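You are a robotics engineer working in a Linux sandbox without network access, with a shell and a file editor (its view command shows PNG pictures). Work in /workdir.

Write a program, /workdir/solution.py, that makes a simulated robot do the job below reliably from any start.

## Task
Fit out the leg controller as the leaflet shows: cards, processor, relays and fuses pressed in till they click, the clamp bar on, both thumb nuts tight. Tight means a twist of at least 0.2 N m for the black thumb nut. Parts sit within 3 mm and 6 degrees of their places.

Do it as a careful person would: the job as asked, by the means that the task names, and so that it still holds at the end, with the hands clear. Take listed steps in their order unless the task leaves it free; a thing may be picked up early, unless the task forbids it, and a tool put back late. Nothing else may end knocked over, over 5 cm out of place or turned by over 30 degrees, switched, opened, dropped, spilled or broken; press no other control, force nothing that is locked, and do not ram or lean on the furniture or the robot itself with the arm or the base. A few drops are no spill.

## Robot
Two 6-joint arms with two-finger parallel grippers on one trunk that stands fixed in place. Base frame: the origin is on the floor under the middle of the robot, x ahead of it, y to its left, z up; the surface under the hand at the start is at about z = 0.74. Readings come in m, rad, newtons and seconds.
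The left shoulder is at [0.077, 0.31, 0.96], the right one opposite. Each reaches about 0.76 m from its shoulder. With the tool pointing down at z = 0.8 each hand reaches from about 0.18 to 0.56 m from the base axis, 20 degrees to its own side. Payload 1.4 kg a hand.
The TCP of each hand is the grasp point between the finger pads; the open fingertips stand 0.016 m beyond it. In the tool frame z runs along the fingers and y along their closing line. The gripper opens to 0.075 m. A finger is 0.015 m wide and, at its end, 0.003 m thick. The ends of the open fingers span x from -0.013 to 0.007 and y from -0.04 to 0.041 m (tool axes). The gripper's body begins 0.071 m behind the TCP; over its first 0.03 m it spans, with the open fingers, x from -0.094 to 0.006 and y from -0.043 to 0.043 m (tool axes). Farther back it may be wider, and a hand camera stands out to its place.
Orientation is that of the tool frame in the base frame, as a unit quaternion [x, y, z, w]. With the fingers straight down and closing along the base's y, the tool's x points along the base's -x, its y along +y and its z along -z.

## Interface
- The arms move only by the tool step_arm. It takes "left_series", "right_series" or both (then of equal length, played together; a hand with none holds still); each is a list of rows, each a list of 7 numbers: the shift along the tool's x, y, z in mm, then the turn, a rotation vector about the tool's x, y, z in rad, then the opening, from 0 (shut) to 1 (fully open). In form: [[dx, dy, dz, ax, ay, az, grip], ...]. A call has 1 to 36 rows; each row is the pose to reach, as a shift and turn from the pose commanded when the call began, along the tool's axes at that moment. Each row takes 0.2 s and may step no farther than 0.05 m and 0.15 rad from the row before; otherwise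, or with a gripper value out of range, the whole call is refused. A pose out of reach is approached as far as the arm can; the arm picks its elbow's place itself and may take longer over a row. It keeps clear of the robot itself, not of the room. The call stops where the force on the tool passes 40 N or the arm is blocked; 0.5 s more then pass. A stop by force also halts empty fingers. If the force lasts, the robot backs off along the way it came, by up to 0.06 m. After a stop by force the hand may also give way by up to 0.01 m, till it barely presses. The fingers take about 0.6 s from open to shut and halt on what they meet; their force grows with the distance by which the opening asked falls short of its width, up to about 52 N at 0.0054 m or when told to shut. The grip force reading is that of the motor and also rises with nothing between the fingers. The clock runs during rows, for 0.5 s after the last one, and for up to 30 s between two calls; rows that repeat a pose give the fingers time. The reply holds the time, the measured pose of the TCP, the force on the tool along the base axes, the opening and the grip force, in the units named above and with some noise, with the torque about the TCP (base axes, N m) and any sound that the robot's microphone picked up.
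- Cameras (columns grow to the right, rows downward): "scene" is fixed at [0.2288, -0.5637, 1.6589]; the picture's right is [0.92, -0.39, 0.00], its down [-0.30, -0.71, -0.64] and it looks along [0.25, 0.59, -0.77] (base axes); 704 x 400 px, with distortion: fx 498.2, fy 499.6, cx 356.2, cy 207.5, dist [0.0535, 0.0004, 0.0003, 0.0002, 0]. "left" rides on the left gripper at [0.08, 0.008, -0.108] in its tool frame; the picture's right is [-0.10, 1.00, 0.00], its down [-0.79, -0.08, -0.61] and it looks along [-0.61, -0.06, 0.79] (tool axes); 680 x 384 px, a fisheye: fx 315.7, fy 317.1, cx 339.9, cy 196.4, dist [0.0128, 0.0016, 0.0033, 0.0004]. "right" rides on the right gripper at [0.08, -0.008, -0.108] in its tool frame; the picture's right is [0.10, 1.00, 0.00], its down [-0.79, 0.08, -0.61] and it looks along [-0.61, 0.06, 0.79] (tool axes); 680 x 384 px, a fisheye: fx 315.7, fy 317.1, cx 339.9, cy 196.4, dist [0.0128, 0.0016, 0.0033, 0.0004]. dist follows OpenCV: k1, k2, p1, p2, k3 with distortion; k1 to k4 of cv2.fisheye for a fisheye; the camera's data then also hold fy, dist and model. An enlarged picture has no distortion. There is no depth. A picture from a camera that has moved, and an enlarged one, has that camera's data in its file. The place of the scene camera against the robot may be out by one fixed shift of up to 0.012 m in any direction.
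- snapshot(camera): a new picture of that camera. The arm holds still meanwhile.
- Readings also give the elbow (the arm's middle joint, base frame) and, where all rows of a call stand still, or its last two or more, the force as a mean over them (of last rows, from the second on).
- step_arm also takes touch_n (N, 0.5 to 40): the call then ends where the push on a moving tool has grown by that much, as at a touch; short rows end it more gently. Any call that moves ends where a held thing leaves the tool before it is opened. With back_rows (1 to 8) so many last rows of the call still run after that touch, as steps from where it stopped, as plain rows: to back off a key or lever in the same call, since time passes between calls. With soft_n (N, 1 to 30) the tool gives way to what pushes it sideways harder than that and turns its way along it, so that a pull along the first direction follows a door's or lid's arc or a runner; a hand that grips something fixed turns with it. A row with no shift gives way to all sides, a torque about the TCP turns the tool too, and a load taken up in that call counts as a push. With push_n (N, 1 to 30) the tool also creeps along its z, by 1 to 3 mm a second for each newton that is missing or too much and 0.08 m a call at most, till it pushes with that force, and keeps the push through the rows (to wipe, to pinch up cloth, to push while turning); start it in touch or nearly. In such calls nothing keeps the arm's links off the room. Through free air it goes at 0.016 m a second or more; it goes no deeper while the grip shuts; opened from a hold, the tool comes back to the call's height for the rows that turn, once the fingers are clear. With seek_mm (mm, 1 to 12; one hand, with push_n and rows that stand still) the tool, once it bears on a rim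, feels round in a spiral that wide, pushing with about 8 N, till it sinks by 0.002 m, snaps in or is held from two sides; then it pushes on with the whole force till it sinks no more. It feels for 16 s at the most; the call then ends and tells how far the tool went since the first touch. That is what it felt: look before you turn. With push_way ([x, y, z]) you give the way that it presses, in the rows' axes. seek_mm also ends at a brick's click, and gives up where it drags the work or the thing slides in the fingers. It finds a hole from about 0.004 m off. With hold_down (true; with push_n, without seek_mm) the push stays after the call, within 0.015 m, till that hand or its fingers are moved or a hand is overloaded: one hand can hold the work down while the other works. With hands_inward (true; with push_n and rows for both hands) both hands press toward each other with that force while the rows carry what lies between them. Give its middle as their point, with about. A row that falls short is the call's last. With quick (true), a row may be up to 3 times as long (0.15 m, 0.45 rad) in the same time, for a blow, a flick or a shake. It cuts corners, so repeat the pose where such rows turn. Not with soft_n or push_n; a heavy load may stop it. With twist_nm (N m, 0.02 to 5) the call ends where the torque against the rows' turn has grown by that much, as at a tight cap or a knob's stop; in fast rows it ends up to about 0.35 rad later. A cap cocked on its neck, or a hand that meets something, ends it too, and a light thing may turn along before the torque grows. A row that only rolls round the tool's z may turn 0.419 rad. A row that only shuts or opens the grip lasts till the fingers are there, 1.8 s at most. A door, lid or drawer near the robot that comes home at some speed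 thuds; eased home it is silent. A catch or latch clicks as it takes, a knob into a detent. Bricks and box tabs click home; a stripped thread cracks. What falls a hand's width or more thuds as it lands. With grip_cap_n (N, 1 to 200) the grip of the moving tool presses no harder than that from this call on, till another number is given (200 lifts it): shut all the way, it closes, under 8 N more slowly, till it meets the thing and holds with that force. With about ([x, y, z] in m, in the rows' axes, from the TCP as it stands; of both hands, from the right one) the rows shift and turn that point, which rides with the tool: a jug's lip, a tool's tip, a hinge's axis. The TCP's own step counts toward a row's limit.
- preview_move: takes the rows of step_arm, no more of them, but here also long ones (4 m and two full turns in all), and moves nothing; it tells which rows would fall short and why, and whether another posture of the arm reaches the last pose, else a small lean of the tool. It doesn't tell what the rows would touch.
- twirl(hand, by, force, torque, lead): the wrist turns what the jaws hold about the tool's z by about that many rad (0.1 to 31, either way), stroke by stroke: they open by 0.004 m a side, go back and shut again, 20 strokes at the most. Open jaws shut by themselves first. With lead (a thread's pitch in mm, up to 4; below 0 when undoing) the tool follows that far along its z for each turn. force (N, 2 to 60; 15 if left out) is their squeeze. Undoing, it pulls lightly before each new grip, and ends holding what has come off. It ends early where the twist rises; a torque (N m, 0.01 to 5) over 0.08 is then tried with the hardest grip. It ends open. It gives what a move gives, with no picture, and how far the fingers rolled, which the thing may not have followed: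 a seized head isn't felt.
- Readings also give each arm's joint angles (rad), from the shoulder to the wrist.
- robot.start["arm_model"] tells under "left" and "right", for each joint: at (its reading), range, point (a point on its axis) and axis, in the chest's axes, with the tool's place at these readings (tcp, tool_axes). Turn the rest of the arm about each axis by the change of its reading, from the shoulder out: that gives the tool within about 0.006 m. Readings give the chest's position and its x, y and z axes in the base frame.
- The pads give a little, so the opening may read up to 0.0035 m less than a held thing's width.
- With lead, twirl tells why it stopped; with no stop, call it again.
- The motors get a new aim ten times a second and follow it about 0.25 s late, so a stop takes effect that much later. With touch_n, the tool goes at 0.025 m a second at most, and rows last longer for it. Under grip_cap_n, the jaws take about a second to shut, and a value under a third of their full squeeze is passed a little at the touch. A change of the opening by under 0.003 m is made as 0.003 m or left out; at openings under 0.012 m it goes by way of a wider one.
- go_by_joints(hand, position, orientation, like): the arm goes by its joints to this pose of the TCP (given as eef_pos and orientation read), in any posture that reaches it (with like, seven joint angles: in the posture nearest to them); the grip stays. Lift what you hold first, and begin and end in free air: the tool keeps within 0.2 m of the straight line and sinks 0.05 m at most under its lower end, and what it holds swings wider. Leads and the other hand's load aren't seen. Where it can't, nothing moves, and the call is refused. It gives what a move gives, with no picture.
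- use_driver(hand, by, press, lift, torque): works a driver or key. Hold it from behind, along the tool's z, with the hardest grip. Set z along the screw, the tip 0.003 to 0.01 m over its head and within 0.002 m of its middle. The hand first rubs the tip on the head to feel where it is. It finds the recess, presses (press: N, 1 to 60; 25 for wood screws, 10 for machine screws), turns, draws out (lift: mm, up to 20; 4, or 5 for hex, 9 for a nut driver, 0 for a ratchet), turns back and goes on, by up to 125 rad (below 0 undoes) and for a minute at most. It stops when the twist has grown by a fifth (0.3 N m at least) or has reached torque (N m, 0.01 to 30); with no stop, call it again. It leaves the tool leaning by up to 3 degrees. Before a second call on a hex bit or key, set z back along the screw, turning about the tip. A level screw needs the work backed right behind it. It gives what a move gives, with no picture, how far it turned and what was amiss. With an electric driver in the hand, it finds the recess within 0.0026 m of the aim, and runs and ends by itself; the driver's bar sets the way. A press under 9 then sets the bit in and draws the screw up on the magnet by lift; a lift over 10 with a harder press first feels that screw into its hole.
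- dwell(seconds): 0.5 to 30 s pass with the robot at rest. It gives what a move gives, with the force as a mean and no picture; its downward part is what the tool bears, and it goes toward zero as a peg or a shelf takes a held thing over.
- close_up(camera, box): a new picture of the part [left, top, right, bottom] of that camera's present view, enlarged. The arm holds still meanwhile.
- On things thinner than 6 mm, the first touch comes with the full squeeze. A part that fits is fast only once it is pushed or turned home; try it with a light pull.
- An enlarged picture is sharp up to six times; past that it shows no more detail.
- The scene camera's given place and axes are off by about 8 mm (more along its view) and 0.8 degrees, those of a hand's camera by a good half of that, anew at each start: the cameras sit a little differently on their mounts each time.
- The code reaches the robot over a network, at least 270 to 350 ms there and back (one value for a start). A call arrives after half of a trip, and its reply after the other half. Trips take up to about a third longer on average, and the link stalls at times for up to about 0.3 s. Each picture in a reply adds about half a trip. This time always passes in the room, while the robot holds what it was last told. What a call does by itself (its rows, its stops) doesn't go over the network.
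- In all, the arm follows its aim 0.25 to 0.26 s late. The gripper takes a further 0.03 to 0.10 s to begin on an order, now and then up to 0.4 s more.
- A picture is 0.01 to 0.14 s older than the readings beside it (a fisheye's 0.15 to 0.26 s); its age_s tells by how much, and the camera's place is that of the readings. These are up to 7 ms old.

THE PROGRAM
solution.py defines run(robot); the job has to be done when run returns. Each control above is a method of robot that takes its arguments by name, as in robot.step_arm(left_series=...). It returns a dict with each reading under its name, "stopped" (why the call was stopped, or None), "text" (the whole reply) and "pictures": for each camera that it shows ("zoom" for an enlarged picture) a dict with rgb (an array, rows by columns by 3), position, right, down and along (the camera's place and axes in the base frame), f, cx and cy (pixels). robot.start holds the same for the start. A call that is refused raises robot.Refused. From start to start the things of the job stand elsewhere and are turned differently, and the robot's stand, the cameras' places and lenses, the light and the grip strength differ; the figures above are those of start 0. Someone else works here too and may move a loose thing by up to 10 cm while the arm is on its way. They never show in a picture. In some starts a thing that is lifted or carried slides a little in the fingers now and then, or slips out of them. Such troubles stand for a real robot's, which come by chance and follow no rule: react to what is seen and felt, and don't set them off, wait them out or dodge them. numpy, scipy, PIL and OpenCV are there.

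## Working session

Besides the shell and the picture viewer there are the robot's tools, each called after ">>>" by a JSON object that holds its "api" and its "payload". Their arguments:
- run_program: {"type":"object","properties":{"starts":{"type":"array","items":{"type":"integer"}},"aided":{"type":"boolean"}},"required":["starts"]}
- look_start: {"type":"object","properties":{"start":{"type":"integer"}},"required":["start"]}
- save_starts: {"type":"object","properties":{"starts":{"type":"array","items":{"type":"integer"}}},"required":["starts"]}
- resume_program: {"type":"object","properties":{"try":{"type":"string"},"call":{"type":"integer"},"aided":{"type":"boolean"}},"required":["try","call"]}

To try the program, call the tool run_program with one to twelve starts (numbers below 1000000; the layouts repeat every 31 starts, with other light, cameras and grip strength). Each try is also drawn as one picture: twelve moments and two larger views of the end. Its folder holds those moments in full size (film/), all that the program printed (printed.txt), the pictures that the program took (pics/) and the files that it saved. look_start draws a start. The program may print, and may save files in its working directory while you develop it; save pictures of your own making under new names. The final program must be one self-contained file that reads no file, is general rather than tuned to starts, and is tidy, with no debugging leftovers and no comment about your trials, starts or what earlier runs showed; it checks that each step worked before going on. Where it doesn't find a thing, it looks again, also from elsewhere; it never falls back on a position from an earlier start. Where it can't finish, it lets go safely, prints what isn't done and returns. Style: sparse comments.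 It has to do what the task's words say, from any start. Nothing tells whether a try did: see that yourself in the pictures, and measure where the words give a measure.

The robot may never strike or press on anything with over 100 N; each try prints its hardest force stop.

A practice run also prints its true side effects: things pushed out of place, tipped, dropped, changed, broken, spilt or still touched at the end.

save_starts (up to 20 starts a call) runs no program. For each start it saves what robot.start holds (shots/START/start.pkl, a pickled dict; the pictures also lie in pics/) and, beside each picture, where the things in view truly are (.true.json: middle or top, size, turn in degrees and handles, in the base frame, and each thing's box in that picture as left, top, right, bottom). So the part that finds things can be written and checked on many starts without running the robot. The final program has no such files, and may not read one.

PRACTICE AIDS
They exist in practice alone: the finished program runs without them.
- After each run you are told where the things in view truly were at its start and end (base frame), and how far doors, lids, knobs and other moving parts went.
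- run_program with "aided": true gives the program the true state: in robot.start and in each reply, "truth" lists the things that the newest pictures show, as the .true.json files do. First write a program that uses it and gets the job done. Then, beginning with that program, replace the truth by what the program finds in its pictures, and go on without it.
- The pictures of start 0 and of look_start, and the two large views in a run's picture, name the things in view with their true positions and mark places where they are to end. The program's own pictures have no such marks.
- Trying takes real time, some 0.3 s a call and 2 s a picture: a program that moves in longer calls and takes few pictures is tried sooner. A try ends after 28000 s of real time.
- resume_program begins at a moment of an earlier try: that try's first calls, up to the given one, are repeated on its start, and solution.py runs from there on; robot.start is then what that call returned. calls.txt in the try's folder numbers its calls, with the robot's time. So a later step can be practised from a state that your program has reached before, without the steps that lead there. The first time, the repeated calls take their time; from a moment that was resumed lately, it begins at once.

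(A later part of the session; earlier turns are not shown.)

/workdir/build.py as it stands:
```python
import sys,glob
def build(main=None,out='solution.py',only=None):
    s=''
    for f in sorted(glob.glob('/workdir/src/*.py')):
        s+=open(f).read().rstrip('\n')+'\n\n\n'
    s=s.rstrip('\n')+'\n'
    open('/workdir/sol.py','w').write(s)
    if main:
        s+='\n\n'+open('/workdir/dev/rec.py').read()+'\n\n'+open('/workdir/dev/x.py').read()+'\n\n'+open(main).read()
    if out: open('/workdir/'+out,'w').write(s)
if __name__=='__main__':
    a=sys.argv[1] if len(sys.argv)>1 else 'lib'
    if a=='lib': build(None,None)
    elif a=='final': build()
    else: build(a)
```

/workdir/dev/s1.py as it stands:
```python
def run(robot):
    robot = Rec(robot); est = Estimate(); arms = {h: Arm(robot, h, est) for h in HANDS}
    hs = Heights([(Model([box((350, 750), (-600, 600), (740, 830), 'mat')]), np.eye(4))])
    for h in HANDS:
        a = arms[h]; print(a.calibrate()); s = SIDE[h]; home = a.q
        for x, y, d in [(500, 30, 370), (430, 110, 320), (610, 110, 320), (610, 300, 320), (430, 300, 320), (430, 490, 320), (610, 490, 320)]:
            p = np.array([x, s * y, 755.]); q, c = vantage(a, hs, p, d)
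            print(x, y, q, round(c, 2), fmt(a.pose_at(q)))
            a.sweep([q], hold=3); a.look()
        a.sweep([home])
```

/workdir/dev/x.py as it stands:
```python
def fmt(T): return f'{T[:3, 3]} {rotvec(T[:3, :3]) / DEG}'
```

View /workdir/tmp/a.png

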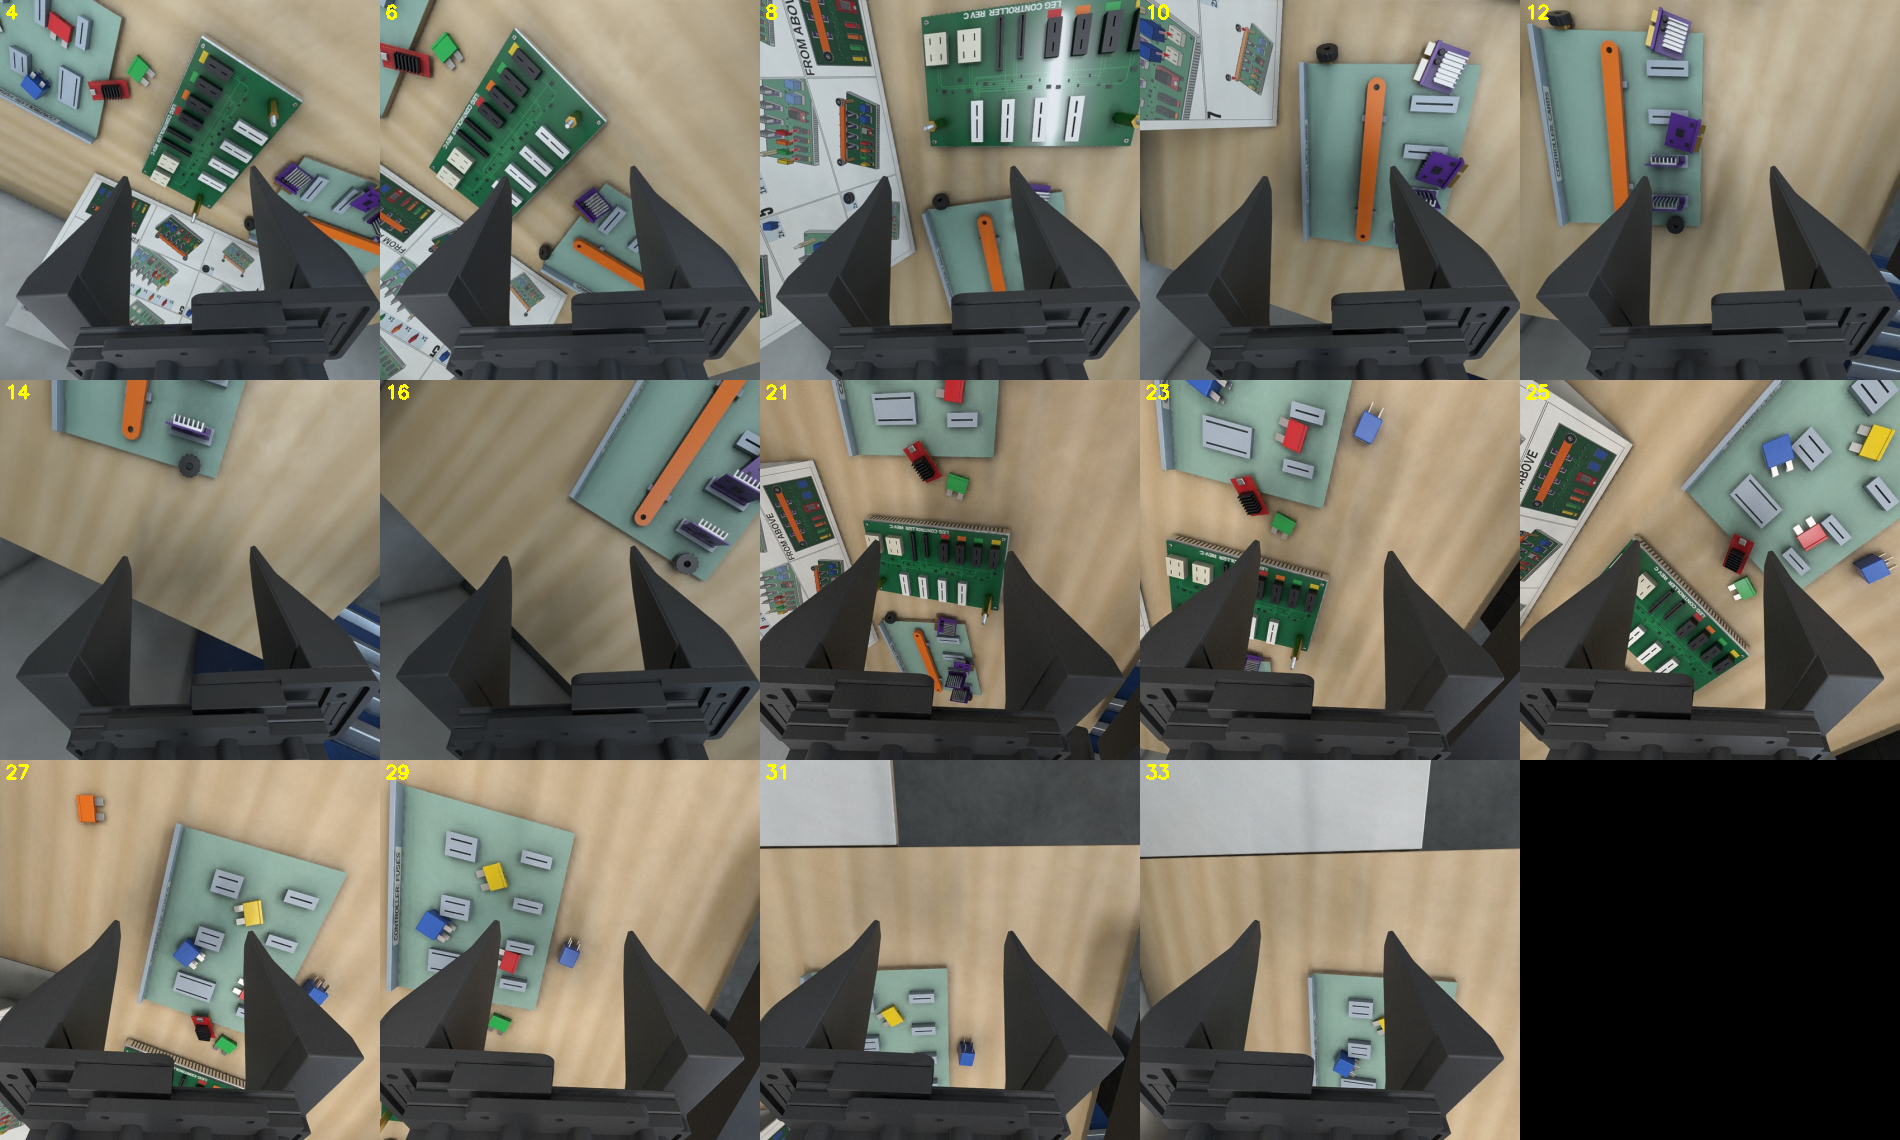

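```bash
cd /workdir; sed -i '/print(x, y/d; s/print(a.calibrate())/a.calibrate()/' dev/s1.py; python3 build.py dev/s1.py
```

```text
(no output)
```

>>> {"api": "run_program", "payload": {"starts": [34,37,39,43,46,48,50,52,58,60], "aided": true}}

```text
start 34: the program ran to its end; ended at 66 s after 34 calls; force stops 0; side effects: none; picture: runs/018_start34/film.png
truly, at the start (base frame, m): leg controller chassis middle [0.528, 0.135, 0.785], turned -172.0 degrees; orange clamp bar middle [0.53, 0.386, 0.763], turned -85.0 degrees; purple motor card middle [0.457, 0.46, 0.775], turned -84.0 degrees; purple motor card middle [0.462, 0.405, 0.775], turned -84.0 degrees; purple motor card middle [0.467, 0.351, 0.776], turned -85.0 degrees; purple motor card middle [0.447, 0.324, 0.762], turned 95.0 degrees; yellow blade fuse middle [0.49, -0.317, 0.75], turned -94.0 degrees; green blade fuse middle [0.523, -0.16, 0.755], turned 2.0 degrees; orange blade fuse middle [0.592, -0.255, 0.755], turned 164.0 degrees; red blade fuse middle [0.55, -0.065, 0.755], turned 90.0 degrees; blue power relay middle [0.469, -0.235, 0.762], turned -17.0 degrees; blue power relay middle [0.583, -0.209, 0.762], turned 32.0 degrees; red processor module middle [0.555, -0.108, 0.764], turned -90.0 degrees; black thumb nut middle [0.576, 0.483, 0.758], turned 104.0 degrees; black thumb nut middle [0.431, 0.516, 0.753], turned -176.0 degrees; motor card board middle [0.522, 0.385, 0.753], turned -85.0 degrees
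truly, at the end (base frame, m): leg controller chassis middle [0.528, 0.135, 0.785], turned -172.0 degrees; orange clamp bar middle [0.53, 0.386, 0.763], turned -85.0 degrees; purple motor card middle [0.457, 0.46, 0.775], turned -84.0 degrees; purple motor card middle [0.462, 0.405, 0.775], turned -84.0 degrees; purple motor card middle [0.467, 0.351, 0.776], turned -85.0 degrees; purple motor card middle [0.447, 0.324, 0.762], turned 95.0 degrees; yellow blade fuse middle [0.49, -0.317, 0.75], turned -94.0 degrees; green blade fuse middle [0.523, -0.16, 0.755], turned 2.0 degrees; orange blade fuse middle [0.592, -0.255, 0.755], turned 164.0 degrees; red blade fuse middle [0.55, -0.065, 0.755], turned 90.0 degrees; blue power relay middle [0.469, -0.235, 0.762], turned -17.0 degrees; blue power relay middle [0.583, -0.209, 0.762], turned 32.0 degrees; red processor module middle [0.555, -0.108, 0.764], turned -90.0 degrees; black thumb nut middle [0.576, 0.483, 0.758], turned 104.0 degrees; black thumb nut middle [0.431, 0.516, 0.753], turned -176.0 degrees; motor card board middle [0.522, 0.385, 0.753], turned -85.0 degrees

start 37: the program ran to its end; ended at 64 s after 34 calls; force stops 0; side effects: none; picture: runs/018_start37/film.png
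truly, at the start (base frame, m): leg controller chassis middle [0.473, 0.051, 0.785], turned 75.0 degrees; orange clamp bar middle [0.538, 0.33, 0.763], turned -90.0 degrees; purple motor card middle [0.472, 0.411, 0.775], turned -90.0 degrees; purple motor card middle [0.472, 0.355, 0.775], turned -90.0 degrees; purple motor card middle [0.472, 0.299, 0.775], turned -90.0 degrees; purple motor card middle [0.419, 0.28, 0.753], turned 165.0 degrees; yellow blade fuse middle [0.434, -0.294, 0.755], turned -63.0 degrees; green blade fuse middle [0.478, -0.116, 0.755], turned 88.0 degrees; orange blade fuse middle [0.643, -0.051, 0.756], turned 151.0 degrees; red blade fuse middle [0.539, -0.223, 0.767], turned 145.0 degrees; blue power relay middle [0.584, -0.21, 0.762], turned 107.0 degrees; blue power relay middle [0.573, -0.275, 0.762], turned -31.0 degrees; red processor module middle [0.554, -0.158, 0.764], turned -90.0 degrees; black thumb nut middle [0.645, 0.265, 0.747], turned 139.0 degrees; black thumb nut middle [0.588, 0.275, 0.758], turned -90.0 degrees; motor card board middle [0.53, 0.33, 0.753], turned -90.0 degrees
truly, at the end (base frame, m): leg controller chassis middle [0.473, 0.051, 0.785], turned 75.0 degrees; orange clamp bar middle [0.538, 0.33, 0.763], turned -90.0 degrees; purple motor card middle [0.472, 0.411, 0.775], turned -90.0 degrees; purple motor card middle [0.472, 0.355, 0.775], turned -90.0 degrees; purple motor card middle [0.472, 0.299, 0.775], turned -90.0 degrees; purple motor card middle [0.419, 0.28, 0.753], turned 165.0 degrees; yellow blade fuse middle [0.434, -0.294, 0.755], turned -63.0 degrees; green blade fuse middle [0.478, -0.116, 0.755], turned 88.0 degrees; orange blade fuse middle [0.643, -0.051, 0.756], turned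 151.0 degrees; red blade fuse middle [0.539, -0.223, 0.767], turned 145.0 degrees; blue power relay middle [0.584, -0.21, 0.762], turned 107.0 degrees; blue power relay middle [0.573, -0.275, 0.762], turned -31.0 degrees; red processor module middle [0.554, -0.158, 0.764], turned -90.0 degrees; black thumb nut middle [0.645, 0.265, 0.747], turned 139.0 degrees; black thumb nut middle [0.588, 0.275, 0.758], turned -90.0 degrees; motor card board middle [0.53, 0.33, 0.753], turned -90.0 degrees

start 39: the program ran to its end; ended at 66 s after 34 calls; force stops 0; side effects: none; picture: runs/018_start39/film.png
truly, at the start (base frame, m): leg controller chassis middle [0.511, 0.059, 0.785], turned 160.0 degrees; orange clamp bar middle [0.523, 0.33, 0.763], turned -83.0 degrees; purple motor card middle [0.447, 0.403, 0.775], turned -83.0 degrees; purple motor card middle [0.454, 0.347, 0.775], turned -83.0 degrees; purple motor card middle [0.501, 0.274, 0.764], turned -173.0 degrees; purple motor card middle [0.467, 0.236, 0.775], turned -83.0 degrees; yellow blade fuse middle [0.462, -0.382, 0.744], turned -46.0 degrees; green blade fuse middle [0.51, -0.137, 0.755], turned 35.0 degrees; orange blade fuse middle [0.635, -0.369, 0.744], turned -165.0 degrees; red blade fuse middle [0.559, -0.092, 0.75], turned 89.0 degrees; blue power relay middle [0.516, -0.255, 0.762], turned -19.0 degrees; blue power relay middle [0.597, -0.094, 0.758], turned 90.0 degrees; red processor module middle [0.555, -0.158, 0.764], turned -90.0 degrees; black thumb nut middle [0.413, 0.464, 0.753], turned 18.0 degrees; black thumb nut middle [0.567, 0.318, 0.758], turned 3.0 degrees; motor card board middle [0.514, 0.329, 0.753], turned -83.0 degrees
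truly, at the end (base frame, m): leg controller chassis middle [0.511, 0.059, 0.785], turned 160.0 degrees; orange clamp bar middle [0.523, 0.33, 0.763], turned -83.0 degrees; purple motor card middle [0.447, 0.403, 0.775], turned -83.0 degrees; purple motor card middle [0.454, 0.347, 0.775], turned -83.0 degrees; purple motor card middle [0.501, 0.274, 0.764], turned -173.0 degrees; purple motor card middle [0.467, 0.236, 0.775], turned -83.0 degrees; yellow blade fuse middle [0.462, -0.382, 0.744], turned -46.0 degrees; green blade fuse middle [0.51, -0.137, 0.755], turned 35.0 degrees; orange blade fuse middle [0.635, -0.369, 0.744], turned -165.0 degrees; red blade fuse middle [0.559, -0.092, 0.75], turned 89.0 degrees; blue power relay middle [0.516, -0.255, 0.762], turned -19.0 degrees; blue power relay middle [0.597, -0.094, 0.758], turned 90.0 degrees; red processor module middle [0.555, -0.158, 0.764], turned -90.0 degrees; black thumb nut middle [0.413, 0.464, 0.753], turned 18.0 degrees; black thumb nut middle [0.567, 0.318, 0.758], turned 3.0 degrees; motor card board middle [0.514, 0.329, 0.753], turned -83.0 degrees

start 43: the program ran to its end; ended at 65 s after 34 calls; force stops 0; side effects: none; picture: runs/018_start43/film.png
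truly, at the start (base frame, m): leg controller chassis middle [0.534, 0.089, 0.785], turned 81.0 degrees; orange clamp bar middle [0.534, 0.382, 0.763], turned -90.0 degrees; purple motor card middle [0.468, 0.463, 0.775], turned -90.0 degrees; purple motor card middle [0.468, 0.407, 0.775], turned -90.0 degrees; purple motor card middle [0.398, 0.395, 0.749], turned 129.0 degrees; purple motor card middle [0.485, 0.297, 0.766], turned 88.0 degrees; yellow blade fuse middle [0.583, -0.148, 0.755], turned 48.0 degrees; green blade fuse middle [0.433, -0.085, 0.755], turned -117.0 degrees; orange blade fuse middle [0.507, -0.295, 0.755], turned -5.0 degrees; red blade fuse middle [0.47, -0.125, 0.755], turned -43.0 degrees; blue power relay middle [0.534, -0.217, 0.762], turned -51.0 degrees; blue power relay middle [0.594, -0.208, 0.762], turned 109.0 degrees; red processor module middle [0.555, -0.108, 0.764], turned -90.0 degrees; black thumb nut middle [0.595, 0.267, 0.758], turned 44.0 degrees; black thumb nut middle [0.593, 0.52, 0.753], turned 3.0 degrees; motor card board middle [0.526, 0.382, 0.753], turned -90.0 degrees
truly, at the end (base frame, m): leg controller chassis middle [0.534, 0.089, 0.785], turned 81.0 degrees; orange clamp bar middle [0.534, 0.382, 0.763], turned -90.0 degrees; purple motor card middle [0.468, 0.463, 0.775], turned -90.0 degrees; purple motor card middle [0.468, 0.407, 0.775], turned -90.0 degrees; purple motor card middle [0.398, 0.395, 0.749], turned 129.0 degrees; purple motor card middle [0.485, 0.297, 0.766], turned 88.0 degrees; yellow blade fuse middle [0.583, -0.148, 0.755], turned 48.0 degrees; green blade fuse middle [0.433, -0.085, 0.755], turned -117.0 degrees; orange blade fuse middle [0.507, -0.295, 0.755], turned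 -5.0 degrees; red blade fuse middle [0.47, -0.125, 0.755], turned -43.0 degrees; blue power relay middle [0.534, -0.217, 0.762], turned -51.0 degrees; blue power relay middle [0.594, -0.208, 0.762], turned 109.0 degrees; red processor module middle [0.555, -0.108, 0.764], turned -90.0 degrees; black thumb nut middle [0.595, 0.267, 0.758], turned 44.0 degrees; black thumb nut middle [0.593, 0.52, 0.753], turned 3.0 degrees; motor card board middle [0.526, 0.382, 0.753], turned -90.0 degrees

start 46: the program ran to its end; ended at 66 s after 34 calls; force stops 0; side effects: none; picture: runs/018_start46/film.png
truly, at the start (base frame, m): leg controller chassis middle [0.494, -0.057, 0.785], turned -152.0 degrees; orange clamp bar middle [0.543, 0.229, 0.763], turned -91.0 degrees; purple motor card middle [0.48, 0.312, 0.775], turned -91.0 degrees; purple motor card middle [0.478, 0.256, 0.775], turned -91.0 degrees; purple motor card middle [0.477, 0.2, 0.775], turned -91.0 degrees; purple motor card middle [0.442, 0.094, 0.752], turned -116.0 degrees; yellow blade fuse middle [0.649, -0.301, 0.744], turned -8.0 degrees; green blade fuse middle [0.466, -0.279, 0.755], turned -12.0 degrees; orange blade fuse middle [0.605, -0.437, 0.755], turned -45.0 degrees; red blade fuse middle [0.525, -0.318, 0.755], turned -85.0 degrees; blue power relay middle [0.556, -0.5, 0.757], turned -92.0 degrees; blue power relay middle [0.468, -0.444, 0.762], turned -58.0 degrees; red processor module middle [0.555, -0.258, 0.764], turned -90.0 degrees; black thumb nut middle [0.457, 0.349, 0.758], turned -66.0 degrees; black thumb nut middle [0.597, 0.134, 0.758], turned -37.0 degrees; motor card board middle [0.535, 0.229, 0.753], turned -91.0 degrees
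truly, at the end (base frame, m): leg controller chassis middle [0.494, -0.057, 0.785], turned -152.0 degrees; orange clamp bar middle [0.543, 0.229, 0.763], turned -91.0 degrees; purple motor card middle [0.48, 0.312, 0.775], turned -91.0 degrees; purple motor card middle [0.478, 0.256, 0.775], turned -91.0 degrees; purple motor card middle [0.477, 0.2, 0.775], turned -91.0 degrees; purple motor card middle [0.442, 0.094, 0.752], turned -116.0 degrees; yellow blade fuse middle [0.649, -0.301, 0.744], turned -8.0 degrees; green blade fuse middle [0.466, -0.279, 0.755], turned -12.0 degrees; orange blade fuse middle [0.605, -0.437, 0.755], turned -45.0 degrees; red blade fuse middle [0.525, -0.318, 0.755], turned -85.0 degrees; blue power relay middle [0.556, -0.5, 0.757], turned -92.0 degrees; blue power relay middle [0.468, -0.444, 0.762], turned -58.0 degrees; red processor module middle [0.555, -0.258, 0.764], turned -90.0 degrees; black thumb nut middle [0.457, 0.349, 0.758], turned -66.0 degrees; black thumb nut middle [0.597, 0.134, 0.758], turned -37.0 degrees; motor card board middle [0.535, 0.229, 0.753], turned -91.0 degrees

start 48: the program ran to its end; ended at 66 s after 34 calls; force stops 0; side effects: none; picture: runs/018_start48/film.png
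truly, at the start (base frame, m): leg controller chassis middle [0.476, 0.055, 0.785], turned -92.0 degrees; orange clamp bar middle [0.538, 0.33, 0.763], turned -90.0 degrees; purple motor card middle [0.472, 0.411, 0.775], turned -90.0 degrees; purple motor card middle [0.472, 0.355, 0.775], turned -90.0 degrees; purple motor card middle [0.472, 0.299, 0.775], turned -90.0 degrees; purple motor card middle [0.472, 0.243, 0.775], turned -90.0 degrees; yellow blade fuse middle [0.581, -0.208, 0.755], turned -38.0 degrees; green blade fuse middle [0.476, -0.115, 0.755], turned 1.0 degrees; orange blade fuse middle [0.417, -0.229, 0.75], turned -173.0 degrees; red blade fuse middle [0.512, -0.205, 0.755], turned -4.0 degrees; blue power relay middle [0.4, -0.296, 0.751], turned 12.0 degrees; blue power relay middle [0.494, -0.344, 0.762], turned -76.0 degrees; red processor module middle [0.533, -0.084, 0.753], turned -84.0 degrees; black thumb nut middle [0.645, 0.258, 0.747], turned 159.0 degrees; black thumb nut middle [0.472, 0.463, 0.752], turned -172.0 degrees; motor card board middle [0.53, 0.33, 0.753], turned -90.0 degrees
truly, at the end (base frame, m): leg controller chassis middle [0.476, 0.055, 0.785], turned -92.0 degrees; orange clamp bar middle [0.538, 0.33, 0.763], turned -90.0 degrees; purple motor card middle [0.472, 0.411, 0.775], turned -90.0 degrees; purple motor card middle [0.472, 0.355, 0.775], turned -90.0 degrees; purple motor card middle [0.472, 0.299, 0.775], turned -90.0 degrees; purple motor card middle [0.472, 0.243, 0.775], turned -90.0 degrees; yellow blade fuse middle [0.581, -0.208, 0.755], turned -38.0 degrees; green blade fuse middle [0.476, -0.115, 0.755], turned 1.0 degrees; orange blade fuse middle [0.417, -0.229, 0.75], turned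 -173.0 degrees; red blade fuse middle [0.512, -0.205, 0.755], turned -4.0 degrees; blue power relay middle [0.4, -0.296, 0.751], turned 12.0 degrees; blue power relay middle [0.494, -0.344, 0.762], turned -76.0 degrees; red processor module middle [0.533, -0.084, 0.753], turned -84.0 degrees; black thumb nut middle [0.645, 0.258, 0.747], turned 159.0 degrees; black thumb nut middle [0.472, 0.463, 0.752], turned -172.0 degrees; motor card board middle [0.53, 0.33, 0.753], turned -90.0 degrees

start 50: the program ran to its end; ended at 65 s after 34 calls; force stops 0; side effects: none; picture: runs/018_start50/film.png
truly, at the start (base frame, m): leg controller chassis middle [0.474, -0.055, 0.785], turned -85.0 degrees; orange clamp bar middle [0.538, 0.231, 0.763], turned -84.0 degrees; purple motor card middle [0.464, 0.305, 0.775], turned -84.0 degrees; purple motor card middle [0.47, 0.249, 0.775], turned -84.0 degrees; purple motor card middle [0.476, 0.193, 0.775], turned -84.0 degrees; purple motor card middle [0.418, 0.139, 0.751], turned 168.0 degrees; yellow blade fuse middle [0.41, -0.318, 0.756], turned 167.0 degrees; green blade fuse middle [0.468, -0.246, 0.768], turned -90.0 degrees; orange blade fuse middle [0.555, -0.443, 0.755], turned -169.0 degrees; red blade fuse middle [0.53, -0.227, 0.755], turned -1.0 degrees; blue power relay middle [0.527, -0.49, 0.754], turned -55.0 degrees; blue power relay middle [0.481, -0.481, 0.751], turned -106.0 degrees; red processor module middle [0.527, -0.305, 0.765], turned -150.0 degrees; black thumb nut middle [0.601, 0.121, 0.758], turned 7.0 degrees; black thumb nut middle [0.6, 0.209, 0.758], turned -106.0 degrees; motor card board middle [0.53, 0.23, 0.753], turned -84.0 degrees
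truly, at the end (base frame, m): leg controller chassis middle [0.474, -0.055, 0.785], turned -85.0 degrees; orange clamp bar middle [0.538, 0.231, 0.763], turned -84.0 degrees; purple motor card middle [0.464, 0.305, 0.775], turned -84.0 degrees; purple motor card middle [0.47, 0.249, 0.775], turned -84.0 degrees; purple motor card middle [0.476, 0.193, 0.775], turned -84.0 degrees; purple motor card middle [0.418, 0.139, 0.751], turned 168.0 degrees; yellow blade fuse middle [0.41, -0.318, 0.756], turned 167.0 degrees; green blade fuse middle [0.468, -0.246, 0.768], turned -90.0 degrees; orange blade fuse middle [0.555, -0.443, 0.755], turned -169.0 degrees; red blade fuse middle [0.53, -0.227, 0.755], turned -1.0 degrees; blue power relay middle [0.527, -0.49, 0.754], turned -55.0 degrees; blue power relay middle [0.481, -0.481, 0.751], turned -106.0 degrees; red processor module middle [0.527, -0.305, 0.765], turned -150.0 degrees; black thumb nut middle [0.601, 0.121, 0.758], turned 7.0 degrees; black thumb nut middle [0.6, 0.209, 0.758], turned -106.0 degrees; motor card board middle [0.53, 0.23, 0.753], turned -84.0 degrees

start 52: the program ran to its end; ended at 66 s after 34 calls; force stops 0; side effects: none; picture: runs/018_start52/film.png
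truly, at the start (base frame, m): leg controller chassis middle [0.496, 0.038, 0.785], turned 32.0 degrees; orange clamp bar middle [0.551, 0.323, 0.763], turned -97.0 degrees; purple motor card middle [0.496, 0.412, 0.775], turned -97.0 degrees; purple motor card middle [0.489, 0.357, 0.775], turned -97.0 degrees; purple motor card middle [0.482, 0.301, 0.775], turned -97.0 degrees; purple motor card middle [0.448, 0.199, 0.753], turned -81.0 degrees; yellow blade fuse middle [0.419, -0.318, 0.748], turned 177.0 degrees; green blade fuse middle [0.506, -0.132, 0.755], turned 24.0 degrees; orange blade fuse middle [0.589, -0.314, 0.755], turned 84.0 degrees; red blade fuse middle [0.469, -0.204, 0.768], turned -90.0 degrees; blue power relay middle [0.586, -0.211, 0.762], turned 46.0 degrees; blue power relay middle [0.541, -0.295, 0.769], turned 86.0 degrees; red processor module middle [0.555, -0.159, 0.764], turned -90.0 degrees; black thumb nut middle [0.614, 0.422, 0.758], turned 154.0 degrees; black thumb nut middle [0.594, 0.239, 0.758], turned -69.0 degrees; fuse and relay board middle [0.531, -0.231, 0.753], turned -90.0 degrees
truly, at the end (base frame, m): leg controller chassis middle [0.496, 0.038, 0.785], turned 32.0 degrees; orange clamp bar middle [0.551, 0.323, 0.763], turned -97.0 degrees; purple motor card middle [0.496, 0.412, 0.775], turned -97.0 degrees; purple motor card middle [0.489, 0.357, 0.775], turned -97.0 degrees; purple motor card middle [0.482, 0.301, 0.775], turned -97.0 degrees; purple motor card middle [0.448, 0.199, 0.753], turned -81.0 degrees; yellow blade fuse middle [0.419, -0.318, 0.748], turned 177.0 degrees; green blade fuse middle [0.506, -0.132, 0.755], turned 24.0 degrees; orange blade fuse middle [0.589, -0.314, 0.755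], turned 84.0 degrees; red blade fuse middle [0.469, -0.204, 0.768], turned -90.0 degrees; blue power relay middle [0.586, -0.211, 0.762], turned 46.0 degrees; blue power relay middle [0.541, -0.295, 0.769], turned 86.0 degrees; red processor module middle [0.555, -0.159, 0.764], turned -90.0 degrees; black thumb nut middle [0.614, 0.422, 0.758], turned 154.0 degrees; black thumb nut middle [0.594, 0.239, 0.758], turned -69.0 degrees; fuse and relay board middle [0.531, -0.231, 0.753], turned -90.0 degrees

start 58: the program ran to its end; ended at 64 s after 34 calls; force stops 0; side effects: none; picture: runs/018_start58/film.png
truly, at the start (base frame, m): leg controller chassis middle [0.474, 0.111, 0.785], turned 159.0 degrees; orange clamp bar middle [0.54, 0.389, 0.763], turned -80.0 degrees; purple motor card middle [0.46, 0.457, 0.775], turned -80.0 degrees; purple motor card middle [0.47, 0.403, 0.775], turned -79.0 degrees; purple motor card middle [0.489, 0.381, 0.762], turned -79.0 degrees; purple motor card middle [0.49, 0.292, 0.775], turned -80.0 degrees; yellow blade fuse middle [0.461, -0.289, 0.755], turned 148.0 degrees; green blade fuse middle [0.547, -0.039, 0.749], turned 135.0 degrees; orange blade fuse middle [0.413, -0.174, 0.756], turned -167.0 degrees; red blade fuse middle [0.497, -0.127, 0.755], turned 127.0 degrees; blue power relay middle [0.591, -0.194, 0.762], turned 176.0 degrees; blue power relay middle [0.511, -0.303, 0.762], turned -94.0 degrees; red processor module middle [0.486, -0.026, 0.753], turned -113.0 degrees; black thumb nut middle [0.431, 0.505, 0.751], turned 126.0 degrees; black thumb nut middle [0.621, 0.284, 0.758], turned 159.0 degrees; fuse and relay board middle [0.53, -0.18, 0.753], turned -90.0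 degrees
truly, at the end (base frame, m): leg controller chassis middle [0.474, 0.111, 0.785], turned 159.0 degrees; orange clamp bar middle [0.54, 0.389, 0.763], turned -80.0 degrees; purple motor card middle [0.46, 0.457, 0.775], turned -80.0 degrees; purple motor card middle [0.47, 0.403, 0.775], turned -79.0 degrees; purple motor card middle [0.489, 0.381, 0.762], turned -79.0 degrees; purple motor card middle [0.49, 0.292, 0.775], turned -80.0 degrees; yellow blade fuse middle [0.461, -0.289, 0.755], turned 148.0 degrees; green blade fuse middle [0.547, -0.039, 0.749], turned 135.0 degrees; orange blade fuse middle [0.413, -0.174, 0.756], turned -167.0 degrees; red blade fuse middle [0.497, -0.127, 0.755], turned 127.0 degrees; blue power relay middle [0.591, -0.194, 0.762], turned 176.0 degrees; blue power relay middle [0.511, -0.303, 0.762], turned -94.0 degrees; red processor module middle [0.486, -0.026, 0.753], turned -113.0 degrees; black thumb nut middle [0.431, 0.505, 0.751], turned 126.0 degrees; black thumb nut middle [0.621, 0.284, 0.758], turned 159.0 degrees; fuse and relay board middle [0.53, -0.18, 0.753], turned -90.0 degrees

start 60: the program ran to its end; ended at 64 s after 34 calls; force stops 0; side effects: none; picture: runs/018_start60/film.png
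truly, at the start (base frame, m): leg controller chassis middle [0.521, 0.049, 0.785], turned 79.0 degrees; orange clamp bar middle [0.588, 0.33, 0.763], turned -90.0 degrees; purple motor card middle [0.522, 0.411, 0.775], turned -90.0 degrees; purple motor card middle [0.522, 0.355, 0.775], turned -90.0 degrees; purple motor card middle [0.463, 0.316, 0.75], turned 180.0 degrees; purple motor card middle [0.463, 0.27, 0.752], turned 174.0 degrees; yellow blade fuse middle [0.544, -0.361, 0.752], turned -90.0 degrees; green blade fuse middle [0.545, -0.229, 0.755], turned 108.0 degrees; orange blade fuse middle [0.591, -0.269, 0.755], turned 48.0 degrees; red blade fuse middle [0.479, -0.129, 0.755], turned 165.0 degrees; blue power relay middle [0.615, -0.117, 0.762], turned 92.0 degrees; blue power relay middle [0.62, -0.358, 0.762], turned -84.0 degrees; red processor module middle [0.605, -0.158, 0.764], turned -90.0 degrees; black thumb nut middle [0.502, 0.452, 0.758], turned -63.0 degrees; black thumb nut middle [0.628, 0.229, 0.758], turned -30.0 degrees; motor card board middle [0.58, 0.33, 0.753], turned -90.0 degrees
truly, at the end (base frame, m): leg controller chassis middle [0.521, 0.049, 0.785], turned 79.0 degrees; orange clamp bar middle [0.588, 0.33, 0.763], turned -90.0 degrees; purple motor card middle [0.522, 0.411, 0.775], turned -90.0 degrees; purple motor card middle [0.522, 0.355, 0.775], turned -90.0 degrees; purple motor card middle [0.463, 0.316, 0.75], turned 180.0 degrees; purple motor card middle [0.463, 0.27, 0.752], turned 174.0 degrees; yellow blade fuse middle [0.544, -0.361, 0.752], turned -90.0 degrees; green blade fuse middle [0.545, -0.229, 0.755], turned 108.0 degrees; orange blade fuse middle [0.591, -0.269, 0.755], turned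 48.0 degrees; red blade fuse middle [0.479, -0.129, 0.755], turned 165.0 degrees; blue power relay middle [0.615, -0.117, 0.762], turned 92.0 degrees; blue power relay middle [0.62, -0.358, 0.762], turned -84.0 degrees; red processor module middle [0.605, -0.158, 0.764], turned -90.0 degrees; black thumb nut middle [0.502, 0.452, 0.758], turned -63.0 degrees; black thumb nut middle [0.628, 0.229, 0.758], turned -30.0 degrees; motor card board middle [0.58, 0.33, 0.753], turned -90.0 degrees
```

```bash
cd /workdir; ls -la --time-style=full-iso runs/018*/log.pk runs/018*/calls.txt
```

```text
-rw-r--r-- 1 agent agent     633 1970-01-01 00:00:00.000000000 +0000 runs/018_start34/calls.txt
-rw-r--r-- 1 agent agent 4071673 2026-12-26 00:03:43.929938598 +0000 runs/018_start34/log.pk
-rw-r--r-- 1 agent agent     633 1970-01-01 00:00:00.000000000 +0000 runs/018_start37/calls.txt
-rw-r--r-- 1 agent agent 3413824 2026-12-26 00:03:56.778703753 +0000 runs/018_start37/log.pk
-rw-r--r-- 1 agent agent     633 1970-01-01 00:00:00.000000000 +0000 runs/018_start39/calls.txt
-rw-r--r-- 1 agent agent 3833503 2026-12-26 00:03:32.664078713 +0000 runs/018_start39/log.pk
-rw-r--r-- 1 agent agent     633 1970-01-01 00:00:00.000000000 +0000 runs/018_start43/calls.txt
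-rw-r--r-- 1 agent agent 4297757 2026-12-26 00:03:47.756079265 +0000 runs/018_start43/log.pk
-rw-r--r-- 1 agent agent     633 1970-01-01 00:00:00.000000000 +0000 runs/018_start46/calls.txt
-rw-r--r-- 1 agent agent 3729236 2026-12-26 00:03:32.401227826 +0000 runs/018_start46/log.pk
-rw-r--r-- 1 agent agent     633 1970-01-01 00:00:00.000000000 +0000 runs/018_start48/calls.txt
-rw-r--r-- 1 agent agent 3599147 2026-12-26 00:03:56.744079593 +0000 runs/018_start48/log.pk
-rw-r--r-- 1 agent agent     631 1970-01-01 00:00:00.000000000 +0000 runs/018_start50/calls.txt
-rw-r--r-- 1 agent agent 3350613 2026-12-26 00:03:45.016079164 +0000 runs/018_start50/log.pk
-rw-r--r-- 1 agent agent     633 1970-01-01 00:00:00.000000000 +0000 runs/018_start52/calls.txt
-rw-r--r-- 1 agent agent 3710080 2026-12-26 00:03:47.068602941 +0000 runs/018_start52/log.pk
-rw-r--r-- 1 agent agent     631 1970-01-01 00:00:00.000000000 +0000 runs/018_start58/calls.txt
-rw-r--r-- 1 agent agent 4158539 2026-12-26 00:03:33.198580558 +0000 runs/018_start58/log.pk
-rw-r--r-- 1 agent agent     633 1970-01-01 00:00:00.000000000 +0000 runs/018_start60/calls.txt
-rw-r--r-- 1 agent agent 3693106 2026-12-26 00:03:34.424078777 +0000 runs/018_start60/log.pk
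```

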